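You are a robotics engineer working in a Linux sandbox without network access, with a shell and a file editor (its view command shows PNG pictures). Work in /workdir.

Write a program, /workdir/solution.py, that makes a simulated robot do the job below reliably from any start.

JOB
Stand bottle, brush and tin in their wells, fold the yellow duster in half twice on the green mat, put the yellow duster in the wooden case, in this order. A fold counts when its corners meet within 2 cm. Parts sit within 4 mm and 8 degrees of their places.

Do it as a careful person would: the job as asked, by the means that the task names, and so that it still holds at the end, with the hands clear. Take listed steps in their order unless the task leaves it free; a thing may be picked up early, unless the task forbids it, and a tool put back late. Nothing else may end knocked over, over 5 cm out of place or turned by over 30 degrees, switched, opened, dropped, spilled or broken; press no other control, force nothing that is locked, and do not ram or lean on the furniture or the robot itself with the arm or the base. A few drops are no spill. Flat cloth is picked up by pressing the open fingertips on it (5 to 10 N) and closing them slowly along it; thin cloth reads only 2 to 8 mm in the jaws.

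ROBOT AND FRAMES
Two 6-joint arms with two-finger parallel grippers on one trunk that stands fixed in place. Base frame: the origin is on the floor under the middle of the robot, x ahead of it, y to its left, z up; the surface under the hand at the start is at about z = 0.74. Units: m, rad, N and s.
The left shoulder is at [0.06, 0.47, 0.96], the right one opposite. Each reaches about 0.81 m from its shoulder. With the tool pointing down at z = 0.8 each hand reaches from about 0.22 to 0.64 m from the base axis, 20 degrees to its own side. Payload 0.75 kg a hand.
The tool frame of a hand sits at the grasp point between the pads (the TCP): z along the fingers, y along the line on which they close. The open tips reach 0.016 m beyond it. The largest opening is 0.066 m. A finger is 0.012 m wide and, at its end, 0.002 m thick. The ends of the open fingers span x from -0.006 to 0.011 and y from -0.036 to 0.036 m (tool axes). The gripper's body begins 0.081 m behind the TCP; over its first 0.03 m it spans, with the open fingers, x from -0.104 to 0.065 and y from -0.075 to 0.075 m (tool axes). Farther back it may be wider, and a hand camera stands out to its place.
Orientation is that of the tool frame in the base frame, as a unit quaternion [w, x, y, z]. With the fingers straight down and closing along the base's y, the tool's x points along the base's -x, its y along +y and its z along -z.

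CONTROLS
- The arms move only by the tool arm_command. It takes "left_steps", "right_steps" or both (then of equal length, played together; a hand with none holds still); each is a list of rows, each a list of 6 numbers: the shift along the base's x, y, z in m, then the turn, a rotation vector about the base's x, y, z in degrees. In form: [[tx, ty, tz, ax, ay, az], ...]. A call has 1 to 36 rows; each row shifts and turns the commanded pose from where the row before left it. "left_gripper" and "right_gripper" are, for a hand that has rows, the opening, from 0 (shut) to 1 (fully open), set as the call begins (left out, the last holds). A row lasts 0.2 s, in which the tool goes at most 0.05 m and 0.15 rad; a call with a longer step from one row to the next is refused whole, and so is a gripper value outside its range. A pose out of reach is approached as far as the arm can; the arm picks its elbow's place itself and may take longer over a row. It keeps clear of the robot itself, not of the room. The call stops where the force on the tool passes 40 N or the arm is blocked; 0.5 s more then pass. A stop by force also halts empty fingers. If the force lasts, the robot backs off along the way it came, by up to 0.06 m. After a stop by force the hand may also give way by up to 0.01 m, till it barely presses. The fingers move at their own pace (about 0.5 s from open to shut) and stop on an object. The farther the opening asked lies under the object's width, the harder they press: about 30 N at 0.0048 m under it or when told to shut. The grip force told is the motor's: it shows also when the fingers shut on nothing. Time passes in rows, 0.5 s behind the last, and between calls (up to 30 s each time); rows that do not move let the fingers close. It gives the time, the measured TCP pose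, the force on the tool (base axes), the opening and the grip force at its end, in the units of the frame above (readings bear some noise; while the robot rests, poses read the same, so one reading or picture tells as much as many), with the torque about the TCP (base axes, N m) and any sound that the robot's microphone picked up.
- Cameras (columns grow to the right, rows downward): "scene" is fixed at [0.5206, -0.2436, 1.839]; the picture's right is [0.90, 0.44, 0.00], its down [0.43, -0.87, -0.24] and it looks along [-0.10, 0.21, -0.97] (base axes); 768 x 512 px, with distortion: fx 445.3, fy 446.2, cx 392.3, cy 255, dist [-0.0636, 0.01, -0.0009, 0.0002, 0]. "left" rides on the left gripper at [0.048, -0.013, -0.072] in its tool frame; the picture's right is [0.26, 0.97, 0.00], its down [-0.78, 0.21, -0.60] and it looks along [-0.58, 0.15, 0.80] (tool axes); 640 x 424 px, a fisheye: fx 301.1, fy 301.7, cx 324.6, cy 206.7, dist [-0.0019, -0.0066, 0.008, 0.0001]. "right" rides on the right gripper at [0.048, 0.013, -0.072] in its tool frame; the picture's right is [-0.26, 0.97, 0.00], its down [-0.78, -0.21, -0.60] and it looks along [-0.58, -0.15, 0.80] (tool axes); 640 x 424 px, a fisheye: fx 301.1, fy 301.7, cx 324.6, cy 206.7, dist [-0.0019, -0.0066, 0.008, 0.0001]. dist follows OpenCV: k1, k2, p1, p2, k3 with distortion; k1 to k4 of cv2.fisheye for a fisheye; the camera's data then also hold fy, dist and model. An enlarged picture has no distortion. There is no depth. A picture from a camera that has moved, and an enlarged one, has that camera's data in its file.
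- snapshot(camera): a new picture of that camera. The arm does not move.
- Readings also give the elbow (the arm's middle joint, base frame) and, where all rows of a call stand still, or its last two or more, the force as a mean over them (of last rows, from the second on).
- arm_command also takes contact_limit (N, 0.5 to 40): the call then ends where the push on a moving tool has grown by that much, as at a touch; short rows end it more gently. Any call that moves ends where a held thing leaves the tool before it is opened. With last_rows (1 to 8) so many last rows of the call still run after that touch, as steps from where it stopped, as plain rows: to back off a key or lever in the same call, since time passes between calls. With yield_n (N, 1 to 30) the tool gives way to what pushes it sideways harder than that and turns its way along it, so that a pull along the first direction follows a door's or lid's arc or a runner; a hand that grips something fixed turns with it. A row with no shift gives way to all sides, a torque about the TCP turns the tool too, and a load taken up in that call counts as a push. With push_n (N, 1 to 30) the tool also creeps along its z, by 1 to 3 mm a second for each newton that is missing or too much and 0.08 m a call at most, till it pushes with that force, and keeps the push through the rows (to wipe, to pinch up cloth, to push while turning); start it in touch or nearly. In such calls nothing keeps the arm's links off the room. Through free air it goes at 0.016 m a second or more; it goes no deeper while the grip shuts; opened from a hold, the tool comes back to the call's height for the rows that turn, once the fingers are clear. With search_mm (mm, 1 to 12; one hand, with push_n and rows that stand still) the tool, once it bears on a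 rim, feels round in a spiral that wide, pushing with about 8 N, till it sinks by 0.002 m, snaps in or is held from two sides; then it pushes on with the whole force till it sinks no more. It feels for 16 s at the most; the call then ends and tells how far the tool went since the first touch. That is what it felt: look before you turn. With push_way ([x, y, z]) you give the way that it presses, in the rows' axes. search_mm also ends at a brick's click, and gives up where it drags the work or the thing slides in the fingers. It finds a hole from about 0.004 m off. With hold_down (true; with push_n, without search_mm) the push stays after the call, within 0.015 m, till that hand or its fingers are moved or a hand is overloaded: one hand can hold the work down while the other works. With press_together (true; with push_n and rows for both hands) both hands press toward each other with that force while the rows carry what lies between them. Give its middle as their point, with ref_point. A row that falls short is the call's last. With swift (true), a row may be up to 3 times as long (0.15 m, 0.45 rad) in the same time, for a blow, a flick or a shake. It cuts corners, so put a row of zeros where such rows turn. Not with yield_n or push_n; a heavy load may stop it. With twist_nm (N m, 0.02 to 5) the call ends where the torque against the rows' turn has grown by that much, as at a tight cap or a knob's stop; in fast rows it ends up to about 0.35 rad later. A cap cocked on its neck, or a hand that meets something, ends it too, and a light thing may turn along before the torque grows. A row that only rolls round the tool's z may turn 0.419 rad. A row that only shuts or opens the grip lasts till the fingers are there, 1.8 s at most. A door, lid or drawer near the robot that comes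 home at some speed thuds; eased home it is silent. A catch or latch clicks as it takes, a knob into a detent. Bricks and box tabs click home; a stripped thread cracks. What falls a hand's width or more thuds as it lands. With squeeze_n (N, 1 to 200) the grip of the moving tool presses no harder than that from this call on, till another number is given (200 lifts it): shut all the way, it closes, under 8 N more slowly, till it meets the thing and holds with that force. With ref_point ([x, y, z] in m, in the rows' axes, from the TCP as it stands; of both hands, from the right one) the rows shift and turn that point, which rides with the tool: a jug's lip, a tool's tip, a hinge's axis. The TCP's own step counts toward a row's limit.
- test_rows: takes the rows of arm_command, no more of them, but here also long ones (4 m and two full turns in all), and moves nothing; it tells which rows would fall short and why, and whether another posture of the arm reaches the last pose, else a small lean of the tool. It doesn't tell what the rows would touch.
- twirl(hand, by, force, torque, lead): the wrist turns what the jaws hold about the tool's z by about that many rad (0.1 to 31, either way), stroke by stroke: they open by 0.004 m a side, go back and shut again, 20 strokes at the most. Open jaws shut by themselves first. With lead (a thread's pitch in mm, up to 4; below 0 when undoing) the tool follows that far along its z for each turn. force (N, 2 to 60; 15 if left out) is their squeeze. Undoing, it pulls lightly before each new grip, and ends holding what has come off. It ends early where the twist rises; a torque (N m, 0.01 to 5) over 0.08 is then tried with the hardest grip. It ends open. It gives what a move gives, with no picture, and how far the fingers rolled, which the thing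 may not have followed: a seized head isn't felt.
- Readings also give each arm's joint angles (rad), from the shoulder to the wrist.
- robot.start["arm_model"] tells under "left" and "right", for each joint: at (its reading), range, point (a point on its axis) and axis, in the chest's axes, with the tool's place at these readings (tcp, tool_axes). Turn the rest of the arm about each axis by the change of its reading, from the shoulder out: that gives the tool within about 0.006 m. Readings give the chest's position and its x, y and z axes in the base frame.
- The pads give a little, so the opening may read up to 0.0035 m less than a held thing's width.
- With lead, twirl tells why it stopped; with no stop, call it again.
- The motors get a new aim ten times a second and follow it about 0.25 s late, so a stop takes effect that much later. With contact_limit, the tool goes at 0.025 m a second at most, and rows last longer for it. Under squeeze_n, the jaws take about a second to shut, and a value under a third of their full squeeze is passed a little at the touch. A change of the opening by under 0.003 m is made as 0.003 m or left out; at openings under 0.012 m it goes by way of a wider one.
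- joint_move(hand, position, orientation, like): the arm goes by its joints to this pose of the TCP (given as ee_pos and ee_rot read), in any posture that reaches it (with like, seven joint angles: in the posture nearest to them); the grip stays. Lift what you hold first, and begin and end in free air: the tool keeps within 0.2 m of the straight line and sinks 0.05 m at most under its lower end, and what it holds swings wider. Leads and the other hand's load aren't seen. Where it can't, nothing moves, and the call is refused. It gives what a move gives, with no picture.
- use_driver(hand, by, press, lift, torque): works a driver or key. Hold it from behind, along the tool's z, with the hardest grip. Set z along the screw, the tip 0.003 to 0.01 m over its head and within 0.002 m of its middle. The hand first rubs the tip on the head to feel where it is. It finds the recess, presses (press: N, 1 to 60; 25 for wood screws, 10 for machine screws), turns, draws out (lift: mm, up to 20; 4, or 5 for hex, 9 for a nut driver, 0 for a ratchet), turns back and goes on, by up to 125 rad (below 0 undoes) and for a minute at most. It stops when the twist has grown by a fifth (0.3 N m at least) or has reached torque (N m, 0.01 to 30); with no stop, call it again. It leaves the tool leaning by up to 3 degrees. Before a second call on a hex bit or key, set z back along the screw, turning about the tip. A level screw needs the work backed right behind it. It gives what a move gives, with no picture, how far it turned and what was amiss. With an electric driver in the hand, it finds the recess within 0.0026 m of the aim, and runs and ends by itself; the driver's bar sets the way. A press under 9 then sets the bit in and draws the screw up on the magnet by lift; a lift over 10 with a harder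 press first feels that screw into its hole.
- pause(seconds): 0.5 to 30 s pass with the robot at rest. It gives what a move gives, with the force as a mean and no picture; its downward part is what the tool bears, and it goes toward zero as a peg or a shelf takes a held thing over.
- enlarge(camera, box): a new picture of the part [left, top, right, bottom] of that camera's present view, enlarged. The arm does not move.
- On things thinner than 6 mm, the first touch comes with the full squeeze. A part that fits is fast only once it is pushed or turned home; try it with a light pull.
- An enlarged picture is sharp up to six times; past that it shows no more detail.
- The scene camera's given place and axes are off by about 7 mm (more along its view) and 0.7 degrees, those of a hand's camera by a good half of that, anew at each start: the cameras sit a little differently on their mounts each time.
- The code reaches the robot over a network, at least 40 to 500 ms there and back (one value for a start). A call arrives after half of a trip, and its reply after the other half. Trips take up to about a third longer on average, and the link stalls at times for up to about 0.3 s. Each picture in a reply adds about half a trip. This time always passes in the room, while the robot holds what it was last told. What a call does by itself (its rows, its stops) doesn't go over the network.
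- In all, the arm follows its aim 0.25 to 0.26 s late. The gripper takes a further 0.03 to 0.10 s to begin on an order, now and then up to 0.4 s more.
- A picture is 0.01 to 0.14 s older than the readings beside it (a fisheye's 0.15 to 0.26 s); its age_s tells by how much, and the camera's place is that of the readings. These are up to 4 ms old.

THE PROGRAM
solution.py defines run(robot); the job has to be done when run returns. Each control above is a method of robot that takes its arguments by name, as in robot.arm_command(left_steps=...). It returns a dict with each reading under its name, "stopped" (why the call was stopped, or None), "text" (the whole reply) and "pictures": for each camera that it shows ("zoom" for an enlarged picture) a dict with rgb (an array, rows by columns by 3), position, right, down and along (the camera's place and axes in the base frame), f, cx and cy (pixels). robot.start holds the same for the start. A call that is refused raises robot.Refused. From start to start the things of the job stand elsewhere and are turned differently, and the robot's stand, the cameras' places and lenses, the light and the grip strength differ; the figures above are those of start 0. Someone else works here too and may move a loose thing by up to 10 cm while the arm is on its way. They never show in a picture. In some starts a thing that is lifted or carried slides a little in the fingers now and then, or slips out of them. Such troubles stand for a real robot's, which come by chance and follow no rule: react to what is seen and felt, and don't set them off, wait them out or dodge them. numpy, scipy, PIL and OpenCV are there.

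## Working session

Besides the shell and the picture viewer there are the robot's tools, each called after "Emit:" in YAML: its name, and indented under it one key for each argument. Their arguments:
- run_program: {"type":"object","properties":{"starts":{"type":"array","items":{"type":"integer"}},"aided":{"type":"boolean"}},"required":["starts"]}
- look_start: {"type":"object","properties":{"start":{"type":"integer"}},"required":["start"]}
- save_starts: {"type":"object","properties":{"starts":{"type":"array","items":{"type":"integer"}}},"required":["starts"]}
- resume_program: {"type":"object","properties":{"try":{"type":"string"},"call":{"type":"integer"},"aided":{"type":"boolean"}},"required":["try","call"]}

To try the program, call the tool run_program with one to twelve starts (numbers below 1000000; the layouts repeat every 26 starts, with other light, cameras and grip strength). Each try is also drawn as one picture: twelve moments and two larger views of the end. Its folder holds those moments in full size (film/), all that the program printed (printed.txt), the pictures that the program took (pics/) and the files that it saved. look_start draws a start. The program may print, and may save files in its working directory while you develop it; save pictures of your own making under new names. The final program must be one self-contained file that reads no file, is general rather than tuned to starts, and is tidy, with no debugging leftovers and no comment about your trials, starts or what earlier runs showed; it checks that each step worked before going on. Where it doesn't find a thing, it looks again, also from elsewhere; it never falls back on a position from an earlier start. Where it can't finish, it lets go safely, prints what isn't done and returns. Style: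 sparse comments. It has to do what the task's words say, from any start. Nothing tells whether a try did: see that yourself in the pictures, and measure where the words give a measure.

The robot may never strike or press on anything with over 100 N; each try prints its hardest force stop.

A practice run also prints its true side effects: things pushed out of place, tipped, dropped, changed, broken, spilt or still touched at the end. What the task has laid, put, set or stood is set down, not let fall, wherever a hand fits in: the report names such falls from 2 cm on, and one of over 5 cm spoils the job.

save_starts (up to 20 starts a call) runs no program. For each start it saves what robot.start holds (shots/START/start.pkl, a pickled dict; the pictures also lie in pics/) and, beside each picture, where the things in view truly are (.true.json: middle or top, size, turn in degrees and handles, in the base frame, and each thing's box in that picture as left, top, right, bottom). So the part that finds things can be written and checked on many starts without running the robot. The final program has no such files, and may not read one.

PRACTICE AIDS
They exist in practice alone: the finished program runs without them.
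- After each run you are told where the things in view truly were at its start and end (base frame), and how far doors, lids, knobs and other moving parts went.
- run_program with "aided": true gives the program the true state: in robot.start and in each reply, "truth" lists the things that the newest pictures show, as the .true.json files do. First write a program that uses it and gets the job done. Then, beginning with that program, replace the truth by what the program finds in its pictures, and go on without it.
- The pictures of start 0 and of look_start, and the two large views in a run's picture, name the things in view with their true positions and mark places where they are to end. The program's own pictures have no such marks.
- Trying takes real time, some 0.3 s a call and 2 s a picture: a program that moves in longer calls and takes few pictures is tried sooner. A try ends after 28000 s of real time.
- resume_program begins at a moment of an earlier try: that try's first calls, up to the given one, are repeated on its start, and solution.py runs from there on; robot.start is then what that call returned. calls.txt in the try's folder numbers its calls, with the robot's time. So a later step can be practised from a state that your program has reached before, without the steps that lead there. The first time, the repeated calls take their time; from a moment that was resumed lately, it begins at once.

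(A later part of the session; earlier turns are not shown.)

```bash
cd /workdir && cat dev.py e47.py tail.py
```

```text
import os, builtins
def print(*a,**k):
    if '/runs/' in os.getcwd():
        with open('log.txt','a') as f: builtins.print(*a,file=f)
    else: builtins.print(*a,**k)
START=int(os.getcwd().split('start')[-1]) if '/runs/' in os.getcwd() else 0
np.set_printoptions(precision=3,suppress=True,linewidth=200)
import pickle, json
def dump(tag,arm,goal=None):
    r=arm.pose; s=''
    if goal is not None: g=goal.gap(r); s=f'err {np.round(g[:3]*1e3,1)} {np.round(np.degrees(g[3:]),1)}'
    print(tag,arm.side[0],'t',arm.rig.state['t'],r.p.round(4),s,'F',arm.reading('force'),'w',arm.width,arm.rig.state['stopped'] or '')
def thing(r,name,key='centre'):
    return next((t for t in r['truth'] if t['name']==name and key in t),None)
def cube(c,r):
    return np.array(c)+np.array([[a,b,d] for a in(-1,1) for b in(-1,1) for d in(-1,1)])*r
def load(path):
    p=json.load(open(path+'.json')); p['rgb']=cv2.imread(path+'.png')[...,::-1].copy(); return Picture(p)
def save_state(rig,case,name='state.pkl',**more):
    o=rig.overview
    pickle.dump(dict(arms=[(a.offsets,a.mount_error,a.mount.p,a.mount.R) for a in rig.arms],case=(case.p,case.R),view=(o.pose.p,o.pose.R),start=rig.robot.start,**more),open(name,'wb'))
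def restore(robot,path):
    d=pickle.load(open(path,'rb')); now=robot.start; robot.start=d['start']; rig=Rig(robot); robot.start=now
    rig.state=robot.pause(seconds=.5)
    for a,(o,m,p,R) in zip(rig.arms,d['arms']):
        a.offsets,a.mount_error,a.mount=o,m,Pose(p,R); a.resync()
    rig.overview.pose=Pose(*d['view'])
    return rig,Pose(*d['case']),d
def surveyed(robot):
    rig=Rig(robot); rig.park(); f=f'/workdir/cache/{START}.pkl'
    if os.path.exists(f):
        d=pickle.load(open(f,'rb'))
        for a,(o,m,p,R) in zip(rig.arms,d['arms']):
            a.q=a.q+o-a.offsets; a.offsets,a.mount_error=o,m
        rig.overview.pose=Pose(*d['view']); return rig,Pose(*d['case'])
    sv=Survey(rig,find_case(rig)); sv.run(); save_state(rig,sv.case); return rig,sv.case
def true_corners(rig):
    t=thing(rig.robot.enlarge(camera='scene',box=rig.overview.box(cube(getattr(rig,'where',[.42,.05,TABLE]),[.25,.35,0]))),'yellow duster'); rig.true=np.array(t['own_corners']); return rig.true
def mm(v,yaw=0): return (np.asarray(v)@rot_z(yaw)*1e3).round().astype(int).tolist()
def gaps(rig,tag,yaw,pairs):
    k=true_corners(rig); d=k[:,None]-k; open('marks.txt','a').write(f'{tag.split()[0]}:{rig.robot.n} '); print(tag,[mm(k[i]-k[j],yaw) for i,j in pairs],*(['max %.0f/%.0f'%(norm(d[...,:2]).max()*1e3,norm(d).max()*1e3)] if len(pairs)>2 else []))
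def keep(pic,name,**more):
    pickle.dump(dict(pic=pic.__dict__|dict(rgb=pic.rgb,pose=(pic.pose.p,pic.pose.R),told=None,tool=(pic.tool.p,pic.tool.R) if hasattr(pic,'tool') else None),**more),open(name+'.pkl','wb'))
def fetch(path):
    d=pickle.load(open(path,'rb')); p=Picture.__new__(Picture); p.__dict__.update(d['pic']); p.pose=p.told=Pose(*p.pose); p.tool=p.tool and Pose(*p.tool); return p,d
def slide(rig,case,goal):
    L=rig.left; way=case.R.T@unit(goal-case.p); best=None
    for w in (way,-way):
        p=w/np.abs(w[:2]/(CASE_HALF-WALL/2)).max()
        side=0 if abs(p[0])>CASE_HALF[0]-WALL else 1
        p[1-side]=np.clip(p[1-side],*[(-.105,.045),(-.08,.08)][1-side])
        d=norm(case@p-SHOULDER['left'])
        if best is None or d<best[0]: best=d,p,side
    _,p,side=best; R=tool_axes(case.yaw+[-np.pi/2,0][side]); p=case@p+UP*.013
    P=L.reach(p,R); rig.travel({L:P+UP*.1},grips={L:.035}); L.follow([P+UP*.03,P],.02); L.grip(0,4)
    L.follow([L.reach(p+(goal-case.p)*t,R) for t in np.linspace(0,1,5)[1:]],.015,free=False); L.grip(.03,3); L.follow([L.aim+UP*.1],free=False)
NAMES=dict(bottle='fluid bottle',brush='record brush',tin='putty tin',case='wooden case')
def tcase(r):
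    t=thing(r,'wooden case','top')
    if t: R=rot_z(np.radians(t['yaw']+90)); return Pose(np.array(t['top'])+R@[.029,0,-.005],R)
def tpose(t,name):
    return Pose(np.array(t['centre'])-UP*t['size'][2]/2,rot_z(np.radians(t['yaw']+90*(name=='case'))))
def check(b,part):
    r=b.rig.robot.snapshot(camera='left')
    if 'truth' not in r: return ''
    t,c=thing(r,NAMES[part.name]),tcase(r)
    return 'T%s/%d'%(mm((c@part.well).p-tpose(t,part.name).p),t['tilt']) if t and c else 'T?'
ALL=[(0,3),(1,3),(2,3)]
def cloth_ready(robot):
    rig,case=surveyed(robot); b=Bench(rig,case); b.parts=[]; b.see_case=lambda guess=None: b.set_case(guess or b.case)
    b.slide(Pose([.40,.52,TABLE])); del b.see_case
    return rig,b
def fix(d,G,s,v):
    rig=d.rig; L=rig.left; out=unit(s-v); way=np.cross(UP,out)
    for i in range(2):
        k=true_corners(rig); e=(k[[0,3]].mean(0)-k[1:3].mean(0))
        if i==0:
            rig.travel({L:L.reach(G+(v-s)*.03+UP*.08,tool_axes(heading(v-s),.1))},grips={L:FULL_OPEN},rest=1); keep(L.look(),'top',true=k,G=G,s=s,v=v)
            rig.aside(); keep(rig.look(cube(G+(v-s)*.065,[.1,.1,0])),'topz',true=k,G=G,s=s,v=v)
        if abs(e@way)<.005: break
        d.swivel(G,out,np.clip(e@way,-.03,.03)); k1=true_corners(rig); print('sw',mm(e,heading(out))[:2],[mm(x,heading(out))[:2] for x in k1-k]); gaps(rig,'fix',heading(s),ALL)
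Duster.fix=fix
def run(robot):
    rig,b=cloth_ready(robot); d=Duster(rig); L,R=rig.arms; b.see_case(); d.V=[2,3,10,22,0,13,5,28,7,29,36,39,48,16,25,8,24,6,14,34].index(START); print('V',d.V%2)
    yaw,k=d.overview(np.array([.5,-.17,TABLE]),.33).box(0)
    below,yaw=d.first_fold(k,yaw)
    yaw,k=d.overview((below[L]+below[R])/2+flat(yaw)*.06,.22).box(yaw)
    G,s,v=d.second_fold(k[1],k[0]); m=G+(v-s)*.065
    o=d.overview(m,.12); gaps(rig,'MAT',heading(s),ALL); keep(rig.look(cube(m,[.11,.11,0])),'mat',true=rig.true)
    yaw,k=o.box(heading(s)); rig.where=[.45,.3,TABLE]
    d.stow(k[3],flat(yaw),flat(yaw-np.pi/2),b.case); rig.park(L); rig.travel({R:Pose([.35,-.1,.9],tool_axes(.5))}); keep(rig.look(cube(b.case.p,[.17,.17,0])),'case')

_run=run
class Counting:
    def __init__(s,r): s.__dict__.update(r=r,n=0)
    def __setattr__(s,k,v): setattr(s.r,k,v)
    def __getattr__(s,k):
        f=getattr(s.r,k)
        if k in ('start','Refused'): return f
        def g(*a,**kw): s.__dict__['n']+=1; return f(*a,**kw)
        return g
def run(robot):
    import traceback
    try: _run(Counting(robot))
    except Exception as e: print('EXC',repr(e),[(f.name,f.lineno) for f in traceback.extract_tb(e.__traceback__)[-3:]])
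```

```bash
cd /workdir && cat src/e_parts.py src/g_wells.py
```

```text
# ---------------------------------------------------------------- room for the hand

def lattice(low, high, gap):
    axes = [np.linspace(a, b, int((b - a) / gap) + 2) for a, b in zip(low, high)]
    points = np.stack(np.meshgrid(*axes), -1).reshape(-1, 3)
    return points[((points == low) | (points == high)).any(1)]


HAND_BODY = np.vstack([lattice([-0.04, -0.075, -0.15], [0.04, 0.075, -0.081], 0.026),
                       lattice([-0.104, -0.028, -0.16], [-0.04, 0.028, -0.081], 0.026),
                       lattice([0.03, -0.025, -0.11], [0.065, 0.025, -0.065], 0.02)])
FINGER = np.array([[x, y, z] for z in np.r_[16:-20:-5, -28:-65:-12]
                   for x in np.linspace(np.interp(z, [-58, 16], [-17, -1.5]), np.interp(z, [-40, 16], [19, 8.5]), 3)
                   for y in (0, np.interp(z, [-40, 16], [22, 2]))]) / 1e3


def hand_points(width):
    finger = FINGER + [0, width / 2, 0]
    return np.vstack([HAND_BODY, finger, finger * [1, -1, 1]])


class Solid:
    """An upright prism with rounded sides, standing on the origin of its pose."""

    def __init__(self, pose, half, height, radius=0.0):
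        self.pose, self.half, self.height, self.radius = pose, np.array(half), height, radius

    def distance(self, points):
        p = (points - self.pose.p) @ self.pose.R
        side = np.abs(p[..., :2]) - self.half
        side = norm(side.clip(0)) + side.max(-1).clip(None, 0) - self.radius
        top = np.abs(p[..., 2] - self.height / 2) - self.height / 2
        return np.hypot(side.clip(0), top.clip(0)) + np.maximum(side, top).clip(None, 0)


STAND = Solid(Pose([0, 0, 0]), [0.18, 0.8], 0.83)


def case_solids(case):
    x, y = CASE_HALF - WALL / 2
    return [Solid(case @ Pose([k * x, 0, 0]), [WALL / 2, y], CASE_HIGH) for k in (-1, 1)] + \
           [Solid(case @ Pose([0, k * y, 0]), [x, WALL / 2], CASE_HIGH) for k in (-1, 1)]


def room(poses, points, solids):
    """The least gap between points that ride on the poses and the solids."""
    points = np.vstack([pose @ points for pose in poses])
    return min(solid.distance(points).min() for solid in solids + [STAND])


# ---------------------------------------------------------------- the parts

def cover(pic, points):
    """Mark what lies behind a convex thing as hidden."""
    if ((points - pic.pose.p) @ pic.pose.R[:, 2]).max() > 0:
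        cv2.fillConvexPoly(pic.hidden, cv2.convexHull(np.clip(pic.project(points), -3e3, 3e3).astype(np.int32)), 255)


class Part:
    """A thing that goes into a well. Its pose is that of its foot; a long one lies along its x."""

    def __init__(self, name, shapes, half, radius, height, hold, mark):
        self.name, self.shapes, self.half, self.radius = name, shapes, np.array(half), radius
        self.height, self.hold, self.mark = height, hold, mark
        self.width, self.round = 2 * (half[1] + radius), radius > 0
        self.pose, self.seated = None, False
        self.well = Pose([WELL_X, WELL_Y[name], FLOOR], rot_z(np.pi / 2))
        rims = [ring(radius, z, 12) if self.round else rectangle(self.half, z, 0.015, 0) for z in (0, height / 2, height)]
        self.points = np.vstack([rim[0] for rim in rims])

    @property
    def solid(self):
        return Solid(self.pose, self.half, self.height, self.radius)

    def hull(self, pose):
        return pose @ (self.points + unit(self.points * [1, 1, 0]) * 0.002)

    def turns(self):
        """The turns about its upright axis that leave it looking the same."""
        return [Pose(R=rot_z(a)) for a in np.arange(0, 2 * np.pi - 0.01, np.pi / 12 if self.round else np.pi)]

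    def like(self, pose, other):
        """The pose, among those that look the same, that is turned most like the other."""
        turn = wrap((pose.inv() @ other).yaw)
        return pose @ Pose(R=rot_z(turn if self.round else turn - wrap(turn, np.pi)))

    def grasp(self, tilt):
        """The hand's pose in the part's frame."""
        axes = tool_axes(0, tilt)
        return Pose(UP * self.hold - axes @ [0.003, 0, 0.004], axes)

    def fit(self, pic, pose, spread, search=True):
        fits = [fit_shape(pic, shape, pose, spread, pic.hidden, search) for shape in self.shapes]
        return next((fit for fit in fits if fit.share > 0.6), max(fits, key=lambda fit: fit.share))

    def guesses(self, pic, low, high):
        """Places where a patch of the part's size and colour stands out on all sides."""
        cue, z, inner, outer = self.mark
        view = TopView(pic, low, high, TABLE + z, 0.002)
        feature = cue(*sample(tones(cv2.GaussianBlur(pic.rgb, (0, 0), 1)), view.pixels).transpose(2, 0, 1))
        clear = view.seen & (sample(pic.hidden, view.pixels) == 0)
        x, y = np.mgrid[-28:29, -28:29] * view.cell
        found = []
        for yaw in [0.0] if self.round else np.arange(12) * np.pi / 12:
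            u, v = x * np.cos(yaw) + y * np.sin(yaw), y * np.cos(yaw) - x * np.sin(yaw)
            out = np.hypot(u, v) - self.radius if self.round else np.maximum(np.abs(u) - self.half[0], np.abs(v) - self.half[1])
            sector = np.round(np.arctan2(v / self.width, u / (self.half[0] + self.radius) / 2) * 4 / np.pi) % 8
            inside, around = ((out > a) & (out < b) for a, b in (inner, outer))
            zones = [inside] + [around & (sector == k) for k in range(8)]
            inside, *around = [cv2.filter2D(feature, -1, np.float32(zone / zone.sum())) for zone in zones]
            steps = np.sort(inside - around, 0)
            score = (0.3 * steps[0] + 0.4 * steps[1] + 0.3 * steps[2]) * clear
            peaks = np.argwhere((score == cv2.dilate(score, np.ones((21, 21)))) & (score > 0.07))
            found += [(score[i, j], Pose(at_height(view.point(j, i), TABLE), rot_z(yaw))) for i, j in peaks]
        best = []
        for score, pose in sorted(found, key=lambda f: -f[0]):
            if len(best) < 3 and all(norm(pose.p - other.p) > 0.02 for other in best):
                best.append(pose)
        return best

    def find(self, pic, low, high, closer=None):
        """Where it stands in that area, or None. closer takes a picture of a place."""
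        for pose in self.guesses(pic, low, high):
            view = closer(pose) if closer else pic
            fit = self.fit(view, pose, np.hstack([np.diag(level_spread(0.003, 0.1)), sway(view, pose, 0.003, 0.003)]))
            if fit.share > 0.4 and fit.count > 14:
                return Pose(at_height(fit.pose.p, TABLE), rot_z(fit.pose.yaw))
        return None


def all_parts():
    blue = lambda red, warm, light: 3 * np.clip(-0.1 - red - warm, 0, 0.7)
    pale = lambda red, warm, light: 3 * np.minimum(red, 0.1) + 2 * warm + 1.2 * light
    lid = lambda red, warm, light: red - 1.5 * warm + 1.2 * light
    return [Part("bottle", [bottle_shape], [0, 0], BOTTLE_R, 0.084, 0.04, (blue, 0.06, (-0.008, 0.001), (0.01, 0.02))),
            Part("brush", [brush_shape], BRUSH_HALF, 0, 0.038, 0.029, (pale, 0.038, (-0.012, -0.002), (0.002, 0.014))),
            Part("tin", [tin_shape, glaring_tin_shape], [0, 0], TIN_R, 0.034, 0.027,
                 (lid, 0.034, (-0.01, -0.002), (0.003, 0.01)))]


# ---------------------------------------------------------------- the case and its wells

AREA = np.array([[0.17, -0.3, TABLE], [0.82, 0.66, TABLE]])
CASE_BOX = corners_of([0, 0, CASE_HIGH / 2], np.r_[CASE_HALF, CASE_HIGH / 2])
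HIGH, HOVER = TABLE + 0.165, INSERT_TOP - FLOOR + 0.006


class Slipped(Trouble):
    pass


class Bench:
    """Where the case and the parts are, and how the left hand moves them."""

    def __init__(self, rig, case):
        self.rig, self.arm, self.case, self.parts = rig, rig.left, case, all_parts()
        self.cloth = []

    def solids(self, but=None):
        return case_solids(self.case) + [p.solid for p in self.parts if p is not but and p.pose is not None]

    def set_case(self, pose):
        self.case = Pose(at_height(pose.p, TABLE), rot_z(pose.yaw))
        for part in self.parts:
            if part.seated:
                part.pose = self.case @ part.well

    def fit_case(self, pic, guess, spread, held=None):
        filled = [part for part in self.parts if part.seated or part is held]
        for part in filled:
            cover(pic, part.hull(guess @ part.well) if part.seated else part.hull(part.pose))
        return fit_shape(pic, lambda eye: case_shape(eye, [p.name for p in filled if p.seated]), guess, spread, pic.hidden)

    def see_case(self, guess=None):
        """Find the case again from above."""
        self.rig.park()
        for _ in range(3):
            guess = guess or self.case
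            pic = self.rig.look(guess @ corners_of([0, 0, 0.015], [0.17, 0.145, 0.015]))
            fit = self.fit_case(pic, guess, level_spread(0.012, 0.1))
            print('case %.2f' % fit.share, mm(fit.pose.p - guess.p)[:2], '%.1f' % np.degrees(fit.pose.yaw))  #dev
            if fit.share > 0.45:
                return self.set_case(fit.pose)
            guess = find_case(self.rig)
        raise Trouble("the case is not in sight")

    def locate(self, parts):
        """Find loose parts from above; failing that, with the hand's camera from several places."""
        rig, arm = self.rig, self.arm
        rig.park()
        for part in parts:
            part.pose = None
        for view in [None] + [(x, y) for y in (0.25, 0.45, 0.05) for x in (0.3, 0.52)]:
            if view is None:
                pic, (low, high) = rig.look(), AREA
            else:
                point = np.array([*view, TABLE + 0.2])
                rig.travel({arm: arm.reach(point, tool_axes(heading(point - SHOULDER[arm.side])))},
                           grips={arm: FULL_OPEN}, rest=1)
                pic, low, high = arm.look(), np.maximum(point - 0.2, AREA[0]), np.minimum(point + 0.25, AREA[1])
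            closer = None if view else lambda pose: rig.look(corners_of(pose.p + UP * 0.04, 0.06))
            keep(pic, f'locate{view}')  #dev
            cover(pic, self.case @ CASE_BOX)
            for part in self.parts:
                if part.pose is not None:
                    cover(pic, part.hull(part.pose))
                elif part in parts:
                    part.pose = part.find(pic, low, high, closer)
                    (view or not part.pose) and print('found', part.name, view, part.pose and mm(part.pose.p)[:2])  #dev
            if all(part.pose is not None for part in parts):
                return
        raise Trouble("not found: " + ", ".join(part.name for part in parts if part.pose is None))

    def ease(self, poses, width, solids):
        """Over 1 where the poses are well in reach and leave the hand room."""
        free = min(slack(inverse(self.arm.side, pose)) for pose in poses)
        return free - 1 if free < 0 else min(free / 0.15, room(poses, hand_points(width), solids) / 0.008, 1.5)

    def plan(self, part, goal):
        """One grasp that suits both places: the part's pose at each, and the hand's on it."""
        solids, plans = self.solids(part), []
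        for tilt in np.radians([0, 8, 16, 24, 32, 40, -8, -16]):
            hand, ends = part.grasp(tilt), []
            for place, width in ((part.pose, part.width + 0.02), (goal, part.width + 0.002)):
                options = []
                for turn in part.turns():
                    pose = place @ turn @ hand
                    way = UP if place is goal else -pose.R[:, 2]
                    ease = self.ease([pose + way * d for d in (0, 0.02, 0.05)], width, solids)
                    options.append((ease - 0.08 * abs(inverse(self.arm.side, pose)[5]), place @ turn))
                ends.append(max(options, key=lambda option: option[0]))
            eases = sorted(ease for ease, _ in ends)
            plans.append((eases[0] + 0.3 * eases[1] - 0.8 * abs(tilt), eases[0], ends[0][1], ends[1][1], hand))
        best = max(plans, key=lambda plan: plan[0])
        print(part.name, '%.1f/%.0f' % (best[1], np.degrees(np.arcsin(best[4].R[0, 2]))))  #dev
        return best[1:]

    def sight(self, part, near, shift):
        """The standing part as the hand's camera sees it, or None."""
        pic = self.arm.look()
        fit = part.fit(pic, near, np.hstack([np.diag(level_spread(shift, 8 * shift)), sway(pic, near, 0.003, 0.006)]))
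        self.n = getattr(self, 'n', 0) + 1; keep(pic, f'{part.name}{self.n:02d}_see', near=(near.p, near.R))  #dev
        (fit.share < .5 or norm(fit.pose.p - near.p) > .007) and print('see %.2f' % fit.share, mm(fit.pose.p - near.p, near.yaw))  #dev
        if fit.share < 0.42 or fit.count < 20:
            return None
        middle = fit.pose @ (UP * part.hold)
        return Pose(middle - UP * part.hold, near.R if part.round else rot_z(fit.pose.yaw))

    def take(self, part, goal):
        """Pick the part up. Returns its pose at the goal and the hand's pose on it."""
        rig, arm = self.rig, self.arm
        opening = min(part.width + 0.024, FULL_OPEN)
        for _ in range(5):
            _, place, to, hand = self.plan(part, goal)
            back = -(place @ hand).R[:, 2]
            above = back * (HIGH - (place @ hand).p[2]) / back[2]
            rig.travel({arm: place @ hand + above}, grips={arm: FULL_OPEN}, rest=1)
            seen = self.sight(part, place, 0.007)
            if seen is not None and norm(seen.p - place.p) < 0.025:
                place = Pose(at_height(seen.p, TABLE), seen.R)
                arm.follow([place @ hand + back * (part.height + 0.035 - part.hold)], 0.025, rest=1)
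                seen = self.sight(part, place, 0.003)
            if seen is not None and norm(seen.p - place.p) < 0.015:
                place = seen
                arm.follow([place @ hand + back * (part.height + 0.025 - part.hold), place @ hand], 0.012,
                           grips={arm: opening}, rest=1)
                place = self.sight(part, place, 0.001) or place
                rig.settle({arm: place @ hand}, 0.003, 1)
                arm.grip(0, 5)
                print('shut %.1f' % (arm.width * 1e3), mm(arm.pose.p - (place @ hand).p, place.yaw))  #dev
                if -0.005 < arm.width - part.width < 0.002:
                    shift = (place.inv() @ arm.pose.p - hand.p) * [1, 0, 1]
                    return to, hand + shift
                arm.grip(opening, 3)
            arm.follow([arm.aim + back * (HIGH - arm.aim.p[2]) / back[2]], 0.02)
            self.locate([part])
        raise Trouble(f"the {part.name} could not be picked up")

    def glide(self, poses, step, **options):
        """Straight lines for the hand, which turns the way its joints allow."""
        arm, path = self.arm, []
        arm.rebase()
        start, q = arm.aim.p, arm.q
        for pose in poses:
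            goal = inverse(arm.side, pose)
            n = int(max(norm(pose.p - start) / step, np.abs(goal - q).max() / 0.13)) + 1
            path += [inverse(arm.side, Pose(start + (pose.p - start) * t, forward(arm.side, q + (goal - q) * t).R))
                     for t in np.linspace(0, 1, n + 1)[1:]]
            start, q = pose.p, goal
        return self.rig.play({arm: path}, **options)

    def check_hold(self, part):
        if self.arm.width < part.width - 0.008:
            raise Slipped(f"the {part.name} slipped out of the hand")

    def carry(self, part, to, hand, least):
        """Bring the part over its goal on the lowest way that has room."""
        arm, start, end, solids = self.arm, self.arm.pose, to @ hand, self.solids(part)
        points = np.vstack([hand_points(part.width), hand.inv() @ part.points])
        a, b = (inverse(arm.side, pose) for pose in (start, end))
        turned = forward(arm.side, (a + b) / 2).R
        ways = []
        for height in np.arange(least, 0.125, 0.02):
            z = TABLE + hand.p[2] + height
            for aside in (0, 0.06, -0.06, 0.11, -0.11):
                via = (start.p + end.p) / 2 + np.cross(UP, unit(end.p - start.p)) * aside
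                way = [Pose(at_height(p, z), R) for p, R in ((start.p, start.R), (via, turned), (end.p, end.R))]
                if slack(inverse(arm.side, way[1])) > 0.02 or not aside:
                    gap = room([p.toward(q, t) for p, q in zip(way, way[1:]) for t in np.linspace(0.1, 0.9, 9)], points, solids)
                    ways.append((min(gap, 0.013) - 0.05 * height - 0.005 * abs(aside), way))
        way = max(ways, key=lambda option: option[0])[1]
        self.rig.lift([arm], way[0].p[2] - start.p[2], holding=True)
        self.check_hold(part)
        self.glide(way[1:], 0.025, holding=True, rest=1)
        print('carried', mm(way[0].p - start.p)[2], '%.1f' % (arm.width * 1e3))  #dev
        self.check_hold(part)

    def in_hand(self, part, pic, hand):
        """The hand's pose on the held part: between the jaws it can only slide and swivel."""
        pose, (x, y, z) = pic.tool @ hand.inv(), pic.tool.R.T
        turn = lambda axis: np.r_[np.cross(axis, pose.p - pic.tool.p), axis]
        spread = np.array([np.r_[x * 0.003, 0, 0, 0], np.r_[y * 0.0007, 0, 0, 0], np.r_[z * 0.004, 0, 0, 0],
                           turn(x) * 0.004, turn(y) * 0.1, turn(z) * 0.006]).T
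        fit = part.fit(pic, pose, spread)
        self.share = fit.share  #dev
        return fit.pose.inv() @ pic.tool if fit.share > 0.45 else hand

    def release(self, part, gap):
        arm = self.arm
        arm.grip(part.width + gap, 4)
        arm.q = arm.joints
        arm.follow([arm.aim + UP * 0.004, arm.aim + UP * 0.025], 0.008, free=False)
        back = -arm.aim.R[:, 2]
        arm.follow([arm.aim + back * (part.height + 0.01 - part.hold)], 0.02, grips={arm: FULL_OPEN}, rest=1)

    def rise(self):
        self.arm.follow([Pose(at_height(self.arm.aim.p, max(HIGH, self.arm.aim.p[2])), self.arm.aim.R)])

    def put_aside(self, part, spot):
        arm = self.arm
        to, hand = self.take(part, Pose(spot))
        self.carry(part, to, hand, 0.02)
        hand = self.in_hand(part, arm.look(), hand)
        arm.follow([to @ hand + UP * 0.01, to @ hand - UP * 0.001], 0.008, holding=True, rest=1)
        self.release(part, 0.012)
        self.rise()
        part.pose = to

    def over_well(self, part, case, hand):
        """From one picture: the case, the hand's pose on the part, and the part's pose in its well."""
        self.check_hold(part)
        pic = self.arm.look()
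        self.n += 1; keep(pic, f'{part.name}{self.n:02d}_over', case=(case.p, case.R), hand=(hand.p, hand.R))  #dev
        hand = self.in_hand(part, pic, hand)
        part.pose = pic.tool @ hand.inv()
        well = case @ part.well
        spread = np.hstack([sway(pic, case, 0.003, 0.006), np.diag(level_spread(0.003, 0.01))])
        spread[:3, -1] = 0.02 * np.cross(UP, case.p - well.p)
        spread[5, -1] = 0.02
        fit = self.fit_case(pic, case, spread, part)
        self.info = '%.1f/%.1f/%d' % (self.share, fit.share, fit.count)  #dev
        case = fit.pose if fit.share > 0.4 and fit.count > 25 else case
        return case, hand, part.like(case @ part.well, part.pose)

    def corner_first(self, part, seat, hand):
        """Dip the tilted part's low corner into the well, walk it to the wall in light touches, and set it upright."""
        arm, way = self.arm, self.case.R @ unit(np.array([-1.0, -1.0, 0]))

        def held(tilt, shift, depth):
            R = rot(np.cross(UP, way) * tilt) @ seat.R
            height = INSERT_TOP - FLOOR - depth - (part.points @ R.T)[:, 2].min()
            return Pose(seat.p + way * shift + UP * height, R) @ hand

        depth = -0.004
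        self.depth = []  #dev
        arm.rebase()
        for shift in np.linspace(-0.005, 0.005, 5):
            deeper = np.clip(depth + 0.007, 0.008, 0.016)
            arm.follow([held(0.22, shift, depth - 0.0015), held(0.22, shift, deeper)], 0.004, free=False, holding=True)
            depth = deeper + arm.aim.p[2] - arm.pose.p[2]
            self.depth.append(round(depth * 1e3))  #dev
            arm.q = arm.joints
        arm.follow([held(0.22, 0.004, depth - 0.001), held(0.08, 0.003, depth - 0.001), held(0, 0.001, depth),
                    held(0, 0, max(depth + 0.003, 0.014))], 0.003, free=False, holding=True, rest=1)

    def insert(self, part):
        arm = self.arm
        to, hand = self.take(part, self.case @ part.well)
        self.carry(part, to, hand, 0.04)
        case, hand, seat = self.over_well(part, self.case, hand)
        for _ in range(4):
            for _ in range(3):
                self.glide([seat @ hand + UP * HOVER], 0.01, holding=True, rest=1)
                case, hand, seat = self.over_well(part, case, hand)
                if norm(seat.p + UP * HOVER - part.pose.p) < 0.005:
                    break
            t0 = mm(seat.p - part.pose.p),  #dev
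            self.corner_first(part, seat, hand)
            case, hand, seat = self.over_well(part, case, hand)
            miss = seat.inv() @ part.pose
            print(*t0, self.depth, '>', mm(miss.p), '%.0f' % np.degrees(miss.lean))  #dev
            if miss.p[2] < 0.0045 and miss.lean < 0.09:
                break
            self.rig.lift([arm], 0.03, holding=True)
        self.release(part, 0.005)
        part.seated = True
        self.set_case(self.case)
        self.rise()

    def swept(self, goal, points):
        return np.min([Solid(self.case.toward(goal, t), CASE_HALF, 1).distance(points) for t in np.linspace(0, 1, 12)], 0)

    def in_the_way(self, goal):
        gaps = [(part, *(self.swept(g, part.pose @ part.points).min() for g in (goal, self.case)))
                for part in self.parts if not part.seated]
        return [part for part, gap, now in gaps if gap < min(0.03, now - 0.004)]

    def working_place(self):
        """A place for the case with all wells in easy reach and few parts in the way."""
        places = [Pose([x, y, TABLE]) for x in np.arange(0.36, self.case.p[0] + 0.02, 0.02)
                  for y in np.arange(self.case.p[1], 0.4, 0.02)]
        return min(places, key=lambda place: len(self.in_the_way(place)) + 2 * norm(place.p - self.case.p)
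                   + 30 * max(0, norm((place @ self.parts[-1].well.p - SHOULDER[self.arm.side])[:2]) - 0.595))

    def free_spot(self, part, goal):
        spots = np.array([[x, y, TABLE] for x in np.arange(0.3, 0.56, 0.02) for y in np.arange(0.15, 0.6, 0.02)])
        gap = np.min([self.swept(goal, spots)] + [p.solid.distance(spots) for p in self.parts if p is not part], 0)
        return spots[(norm(spots - part.pose.p) + 10 * (0.085 - gap).clip(0)).argmin()]

    def slide(self, goal):
        """Slide the case along the table by its wall."""
        rig, arm = self.rig, self.arm
        way, opening, options = unit(goal.p - self.case.p), 0.03, []
        loose = [p.solid for p in self.parts if not p.seated]
        inside = [p.solid for p in self.parts if p.seated] + self.cloth
        for point, along, _ in zip(*rectangle(CASE_HALF - WALL / 2, 0.014, 0.015, 0.025)):
            for facing_way in (along, -along) if point[0] < INSERT_X - 0.02 else ():
                poses = [arm.reach(place @ point, tool_axes(place.yaw + heading(facing_way)), quiet=True)
                         for place in (self.case.toward(goal, t) for t in np.linspace(0, 1, 6))]
                ease = min(self.ease(poses, opening, loose), self.ease(poses[:1], opening, inside))
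                lever = abs(np.cross(self.case.R @ point, way)[2])
                lean = max(np.arccos(-pose.R[2, 2]) for pose in poses)
                options.append((min(ease, 1) - 6 * lever - 2 * lean - 0.05 * abs(inverse(arm.side, poses[0])[5]), poses))
        poses = max(options, key=lambda option: option[0])[1]
        rig.travel({arm: Pose(at_height(poses[0].p, HIGH), poses[0].R)}, grips={arm: FULL_OPEN})
        arm.follow([poses[0] + UP * 0.06], rest=1)
        pic = arm.look()
        fit = self.fit_case(pic, self.case, sway(pic, self.case, 0.005, 0.012))
        print('wall %.2f' % fit.share, mm((fit.pose @ self.case.inv() @ poses[0]).p - poses[0].p), mm(self.case.inv() @ poses[0].p)[:2])  #dev
        if fit.share < 0.4:
            self.rise()
            return self.see_case()
        shift = fit.pose @ (self.case.inv() @ poses[0].p) - poses[0].p
        poses = [pose + shift * [1, 1, 0] for pose in poses]
        arm.follow([poses[0] + UP * 0.03, poses[0]], 0.015, grips={arm: opening}, rest=1)
        arm.grip(0, 4)
        if 0.002 < arm.width < 0.011:
            arm.follow(poses[1:], 0.012, free=False, rest=1)
            for _ in range(2):
                rig.nudge({arm: (poses[-1].p - arm.pose.p) * [1, 1, 0]})
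        before, after = (Pose(pose.p * [1, 1, 0], rot_z(heading(pose.R[:, 1]))) for pose in (poses[0], arm.pose))
        arm.grip(0.02, 3)
        rig.lift([arm], 0.04)
        self.rise()
        self.see_case(after @ before.inv() @ self.case)
```

```bash
cd /workdir && awk '/def clamp/,/^import os, builtins/' runs/074_start0/solution.py | head -120; ls runs | tail -30; cat p3.py
```

```text
    def clamp(self, point, inward, width=0.0, tilt=0.17):
        """The left hand's pose across the folded edge, with its inner fingertip at the point."""
        along = np.cross(UP, inward)
        lean = rot(-along * tilt)
        return self.rig.left.reach(point - lean @ inward * width / 2, lean @ tool_axes(heading(along)))

    def stow(self, edge, s, case):
        """Pinch the middle of the folded edge and draw the duster over the wall into the case."""
        rig, arm = self.rig, self.rig.left
        depth, width, tilt = [(0.02, 0.033, 0.17), (0.016, 0.03, 0.25), (0.026, 0.039, 0.12)][self.V % 3]
        rig.travel({arm: self.clamp(edge + s * (depth - 0.01) + UP * 0.05, s, width, tilt)}, grips={arm: width}, rest=1)
        outline = self.outline(arm, edge)
        point = edge + s * (depth - ((outline and outline.edge(edge, -s, 0.02)) or 0))
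        keep(self.pic, 'before3'); print('V', self.V % 3, mm(point - edge - s * depth, heading(s))[0])  #dev
        rig.land({arm: self.clamp(point + UP * width * np.sin(tilt), s, width, tilt)}, 0.003)
        for opening in [*np.linspace(width, 0.009, 6)[1:], 0.0]:
            ahead = (point - arm.tip) @ s - max(opening, 0.004) / 2 + 0.001
            rig.nudge({arm: s * np.clip(ahead, 0, 0.008)}, 2, 1, grips={arm: opening})
        rig.nudge({arm: np.zeros(3)}, 2, 0)
        arm.resync()
        keep(arm.look(), 'shut3'); gaps(rig, 'shut %.1f %s' % (arm.width * 1e3, mm(arm.tip + s * arm.width / 2 - point, heading(s))), heading(s), ALL)  #dev
        arm.follow([self.clamp(point - s * 0.005 + UP * 0.02, s, 0, tilt), self.clamp(point - s * 0.03 + UP * 0.045, s, 0, 0.45)],
                   0.01, free=False, holding=True)
        way, middle = case.R[:, 1], case @ [-0.03, 0, 0]
        route = [(-0.22, 0.05, 0.45), (-0.12, 0.06, 0.45), (0.0, 0.06, 0.45), (0.045, 0.045, 0.35), (0.056, 0.016, 0.2)]
        arm.follow([self.clamp(middle + way * ahead + UP * high, -way, 0, lean) for ahead, high, lean in route], 0.015,
                   holding=True, rest=1)
        keep(arm.look(), 'in'); gaps(rig, 'in %.1f' % (arm.width * 1e3), heading(-way), ALL)  #dev
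        arm.grip(0.018, 5)
        arm.follow([arm.aim + UP * 0.02, arm.aim + UP * 0.09], 0.01)
        gaps(rig, 'CASE', heading(-way), ALL); print(mm(case.inv() @ rig.true[2])[:2])  #dev


# ---------------------------------------------------------------- the case and its wells

AREA = np.array([[0.17, -0.3, TABLE], [0.82, 0.66, TABLE]])
CASE_BOX = corners_of([0, 0, CASE_HIGH / 2], np.r_[CASE_HALF, CASE_HIGH / 2])
HIGH, HOVER = TABLE + 0.165, INSERT_TOP - FLOOR + 0.006


class Slipped(Trouble):
    pass


class Bench:
    """Where the case and the parts are, and how the left hand moves them."""

    def __init__(self, rig, case):
        self.rig, self.arm, self.case, self.parts = rig, rig.left, case, all_parts()
        self.cloth = []

    def solids(self, but=None):
        return case_solids(self.case) + [p.solid for p in self.parts if p is not but and p.pose is not None]

    def set_case(self, pose):
        self.case = Pose(at_height(pose.p, TABLE), rot_z(pose.yaw))
        for part in self.parts:
            if part.seated:
                part.pose = self.case @ part.well

    def fit_case(self, pic, guess, spread, held=None):
        filled = [part for part in self.parts if part.seated or part is held]
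        for part in filled:
            cover(pic, part.hull(guess @ part.well) if part.seated else part.hull(part.pose))
        return fit_shape(pic, lambda eye: case_shape(eye, [p.name for p in filled if p.seated]), guess, spread, pic.hidden)

    def see_case(self, guess=None):
        """Find the case again from above."""
        self.rig.park()
        for _ in range(3):
            guess = guess or self.case
            pic = self.rig.look(guess @ corners_of([0, 0, 0.015], [0.17, 0.145, 0.015]))
            fit = self.fit_case(pic, guess, level_spread(0.012, 0.1))
            print('case %.2f' % fit.share, mm(fit.pose.p - guess.p)[:2], '%.1f' % np.degrees(fit.pose.yaw))  #dev
            if fit.share > 0.45:
                return self.set_case(fit.pose)
            guess = find_case(self.rig)
        raise Trouble("the case is not in sight")

    def locate(self, parts):
        """Find loose parts from above; failing that, with the hand's camera from several places."""
        rig, arm = self.rig, self.arm
        rig.park()
        for part in parts:
            part.pose = None
        for view in [None] + [(x, y) for y in (0.25, 0.45, 0.05) for x in (0.3, 0.52)]:
            if view is None:
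                pic, (low, high) = rig.look(), AREA
            else:
                point = np.array([*view, TABLE + 0.2])
                rig.travel({arm: arm.reach(point, tool_axes(heading(point - SHOULDER[arm.side])))},
                           grips={arm: FULL_OPEN}, rest=1)
                pic, low, high = arm.look(), np.maximum(point - 0.2, AREA[0]), np.minimum(point + 0.25, AREA[1])
            closer = None if view else lambda pose: rig.look(corners_of(pose.p + UP * 0.04, 0.06))
            keep(pic, f'locate{view}')  #dev
            cover(pic, self.case @ CASE_BOX)
            for part in self.parts:
                if part.pose is not None:
                    cover(pic, part.hull(part.pose))
                elif part in parts:
                    part.pose = part.find(pic, low, high, closer)
                    (view or not part.pose) and print('found', part.name, view, part.pose and mm(part.pose.p)[:2])  #dev
            if all(part.pose is not None for part in parts):
                return
        raise Trouble("not found: " + ", ".join(part.name for part in parts if part.pose is None))

    def ease(self, poses, width, solids):
        """Over 1 where the poses are well in reach and leave the hand room."""
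        free = min(slack(inverse(self.arm.side, pose)) for pose in poses)
        return free - 1 if free < 0 else min(free / 0.15, room(poses, hand_points(width), solids) / 0.008, 1.5)

    def plan(self, part, goal):
        """One grasp that suits both places: the part's pose at each, and the hand's on it."""
        solids, plans = self.solids(part), []
        for tilt in np.radians([0, 8, 16, 24, 32, 40, -8, -16]):
            hand, ends = part.grasp(tilt), []
            for place, width in ((part.pose, part.width + 0.02), (goal, part.width + 0.002)):
                options = []
                for turn in part.turns():
                    pose = place @ turn @ hand
105_start2
106_start2
107_start2
108_start2
109_start2
110_start2
111_start2
112_start2
113_start0
113_start3
114_start2
115_start2
116_start2
117_start2
118_start2
119_start2
120_start2
121_start2
122_start0
122_start10
122_start13
122_start2
122_start22
122_start28
122_start29
122_start3
122_start36
122_start39
122_start5
122_start7
def run(robot):
    rig,case=surveyed(robot); b=Bench(rig,case); b.see_case(); b.locate(b.parts); home=b.case
    goal=b.working_place()
    def retry(f,p):
        for _ in range(3):
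            try: return f()
            except Slipped as e:
                print('SLIPPED',check(b,p)); b.arm.grip(.066,2); b.rise(); b.locate([p])
    for p in b.in_the_way(goal): retry(lambda:b.put_aside(p,b.free_spot(p,goal)),p)
    b.slide(goal)
    for p in b.parts: retry(lambda:b.insert(p),p)
    print('PARTS')
    b.slide(Pose([.5,.53,TABLE],rot_z(EIGHTH)))
    d=Duster(rig); L,R=rig.arms
    yaw,k=d.overview(np.array([.5,-.17,TABLE]),.33).box(0)
    below,yaw=d.first_fold(k,yaw); gaps(rig,'e1',yaw,[(0,3),(1,2)])
    yaw,k=d.overview((below[L]+below[R])/2+flat(yaw)*.06,.22).box(yaw)
    G,s,v=d.second_fold(k[1],k[0]); m=G+(v-s)*.062; gaps(rig,'e2',heading(s),ALL)
    d.pat(G,unit(s-v)); o=d.overview(m,.11); gaps(rig,'pat',heading(s),ALL)
    yaw,k=o.box(heading(s)); rig.where=[.45,.3,TABLE]
    d.stow(k[3],unit(k[3]-k[1]),b.case); rig.park(); gaps(rig,'CASE',0,ALL); keep(rig.look(cube(b.case.p,[.17,.17,0])),'case')
    b.slide(home); gaps(rig,'HOME',0,ALL)
```

```bash
cd /workdir && for s in 2 3 10 22 0 13 5 28 7 29 36 39; do echo "== $s $(grep -E '^V' runs/122_start$s/log.txt)"; grep -E '^(e1|e2|iron|MAT)' runs/122_start$s/log.txt | tr '\n' ' '; echo; done; cat sp.py mp.py; ls runs/122_start3
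```

```text
== 2 V 0
e1 [[9, -10, 2], [8, 1, 4]] e2 [[-2, -1, 1], [4, 0, 18], [-3, 7, 25]] max 9/26 iron [[0, 0, 1], [10, -5, 11], [1, 9, 12]] max 17/17 MAT [[-1, -1, 1], [11, -5, 9], [2, 9, 12]] max 17/17 
== 3 V 1
e1 [[5, 0, 6], [1, 10, 5]] e2 [[1, -3, 6], [-7, -13, 23], [-16, -18, 32]] max 24/40 iron [[2, -2, 1], [-3, -3, 11], [-11, -4, 11]] max 13/17 MAT [[3, -3, 1], [-3, -3, 9], [-11, -4, 9]] max 14/16 
== 10 V 0
e1 [[-3, -11, 6], [5, 4, 3]] e2 [[-9, 4, 7], [-2, -5, 19], [-4, -2, 20]] max 11/20 iron [[-10, 5, 5], [3, -2, 8], [0, -4, 8]] max 15/15 MAT [[-11, 9, 4], [-1, 3, 9], [-7, 8, 7]] max 14/15 
== 22 V 1
e1 [[6, -2, 7], [-1, 11, 4]] e2 [[7, 0, 9], [-1, 3, 27], [-6, 0, 29]] max 13/30 iron [[9, 1, 1], [5, 14, 18], [2, 6, 4]] max 15/24 MAT [[9, 1, 1], [9, 9, 19], [6, 2, 5]] max 12/23 
== 0 V 0
e1 [[12, -3, 9], [9, 8, 4]] e2 [[6, -14, 0], [1, 12, 10], [3, 15, 12]] max 28/31 iron [[5, -12, 0], [0, 16, 3], [0, 16, 4]] max 28/29 MAT [[12, -23, 0], [13, 4, 2], [16, 4, 2]] max 27/27 
== 13 V 1
e1 [[3, -12, 5], [9, 9, 1]] e2 [[-12, 4, 0], [-5, 2, 21], [-10, 7, 19]] max 12/22 iron [[-12, 4, 1], [2, 5, 8], [-5, 7, 4]] max 14/15 MAT [[-13, 4, 1], [1, 5, 10], [-7, 10, 3]] max 14/16 
== 5 V 0
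e1 [[12, -2, 18], [-5, 13, 1]] e2 [[21, -11, 12], [-8, 1, 20], [-13, -8, 20]] max 35/36 iron [[22, -10, 10], [-4, 9, 13], [-17, 0, 5]] max 41/41 MAT [[27, -17, 9], [6, -1, 14], [5, -26, 7]] max 32/33 
== 28 V 1
e1 [[10, -8, 1], [2, 5, 3]] e2 [[-5, 1, 0], [9, 0, 5], [5, -1, 7]] max 15/16 iron [[-5, 2, 0], [9, -3, 4], [5, -3, 6]] max 15/15 MAT [[-4, 3, 0], [6, 2, 5], [2, 5, 6]] max 10/11 
== 7 V 0
e1 [[10, -16, 20], [8, 4, 5]] e2 [[-2, 1, 4], [7, 9, 19], [1, 4, 16]] max 12/22 iron [[-2, 1, 0], [10, 15, 8], [1, 10, 7]] max 18/20 MAT [[-2, 1, 0], [8, 15, 8], [0, 10, 7]] max 17/19 
== 29 V 1
e1 [[5, -7, 2], [3, 3, 5]] e2 [[11, -5, 2], [-2, -16, 24], [-6, -20, 19]] max 24/29 iron [[12, -2, 2], [1, -12, 17], [-2, -21, 7]] max 23/24 MAT [[10, -1, 1], [1, -8, 13], [-5, -16, 8]] max 21/22 
== 36 V 0
e1 [[-9, -15, 9], [4, -1, 2]] e2 [[-6, 8, 8], [7, 3, 10], [1, 2, 9]] max 14/14 iron [[-5, 10, 5], [6, 4, 4], [-1, 3, 5]] max 12/12 MAT [[-5, 10, 3], [6, 4, 5], [-2, 6, 6]] max 12/12 
== 39 V 1
e1 [[3, -1, 7], [2, 13, 5]] e2 [[13, -5, 5], [0, 2, 13], [-1, -3, 11]] max 15/17 iron [[13, -3, 4], [1, 6, 9], [-2, -2, 6]] max 15/16 MAT [[15, -4, 2], [3, 5, 10], [3, -5, 5]] max 16/17 
import sys,glob; exec(open('base.py').read())
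run,cols,w=sys.argv[1],int(sys.argv[2]),int(sys.argv[3]); ims=[]
for a in sys.argv[4:]:
    s,n=a.split(':'); f=sorted(glob.glob(f'runs/{run}_start{s}/{n}.pkl'))
    if not f: continue
    p,d=fetch(f[-1]); im=((p.rgb/255.)**.8*255).astype(np.uint8); cv2.putText(im,s+os.path.basename(f[-1])[:-4],(5,20),0,.7,(255,255,255),2); ims.append(im)
sheet(ims,cols,w)
import sys,glob; exec(open('base.py').read())
cols,w=int(sys.argv[1]),int(sys.argv[2]); ims=[]
for r in sys.argv[3].split(','):
  for dd in sorted(glob.glob(f'runs/{r}_start*'),key=lambda d:int(d.split('start')[1])):
    for n in sys.argv[4].split(','):
        f=sorted(glob.glob(f'{dd}/{n}.pkl'))
        if f: p,d=fetch(f[-1]); im=((p.rgb/255.)**.8*255).astype(np.uint8)
        else: im=np.zeros((424,640,3),np.uint8)
        cv2.putText(im,dd[5:].replace('_start','/')+' '+n,(5,24),0,.9,(255,255,255),2); ims.append(im)
sheet(ims,cols,w)
before20.pkl
before3.pkl
belowl.pkl
belowr.pkl
calls.txt
case.pkl
e2.pkl
film
film.png
held.pkl
in.pkl
iron.pkl
log.txt
marks.txt
mat.pkl
pics
printed.txt
solution.py
tgt.pkl
top.pkl
topz.pkl
up20.pkl
up3.pkl
```

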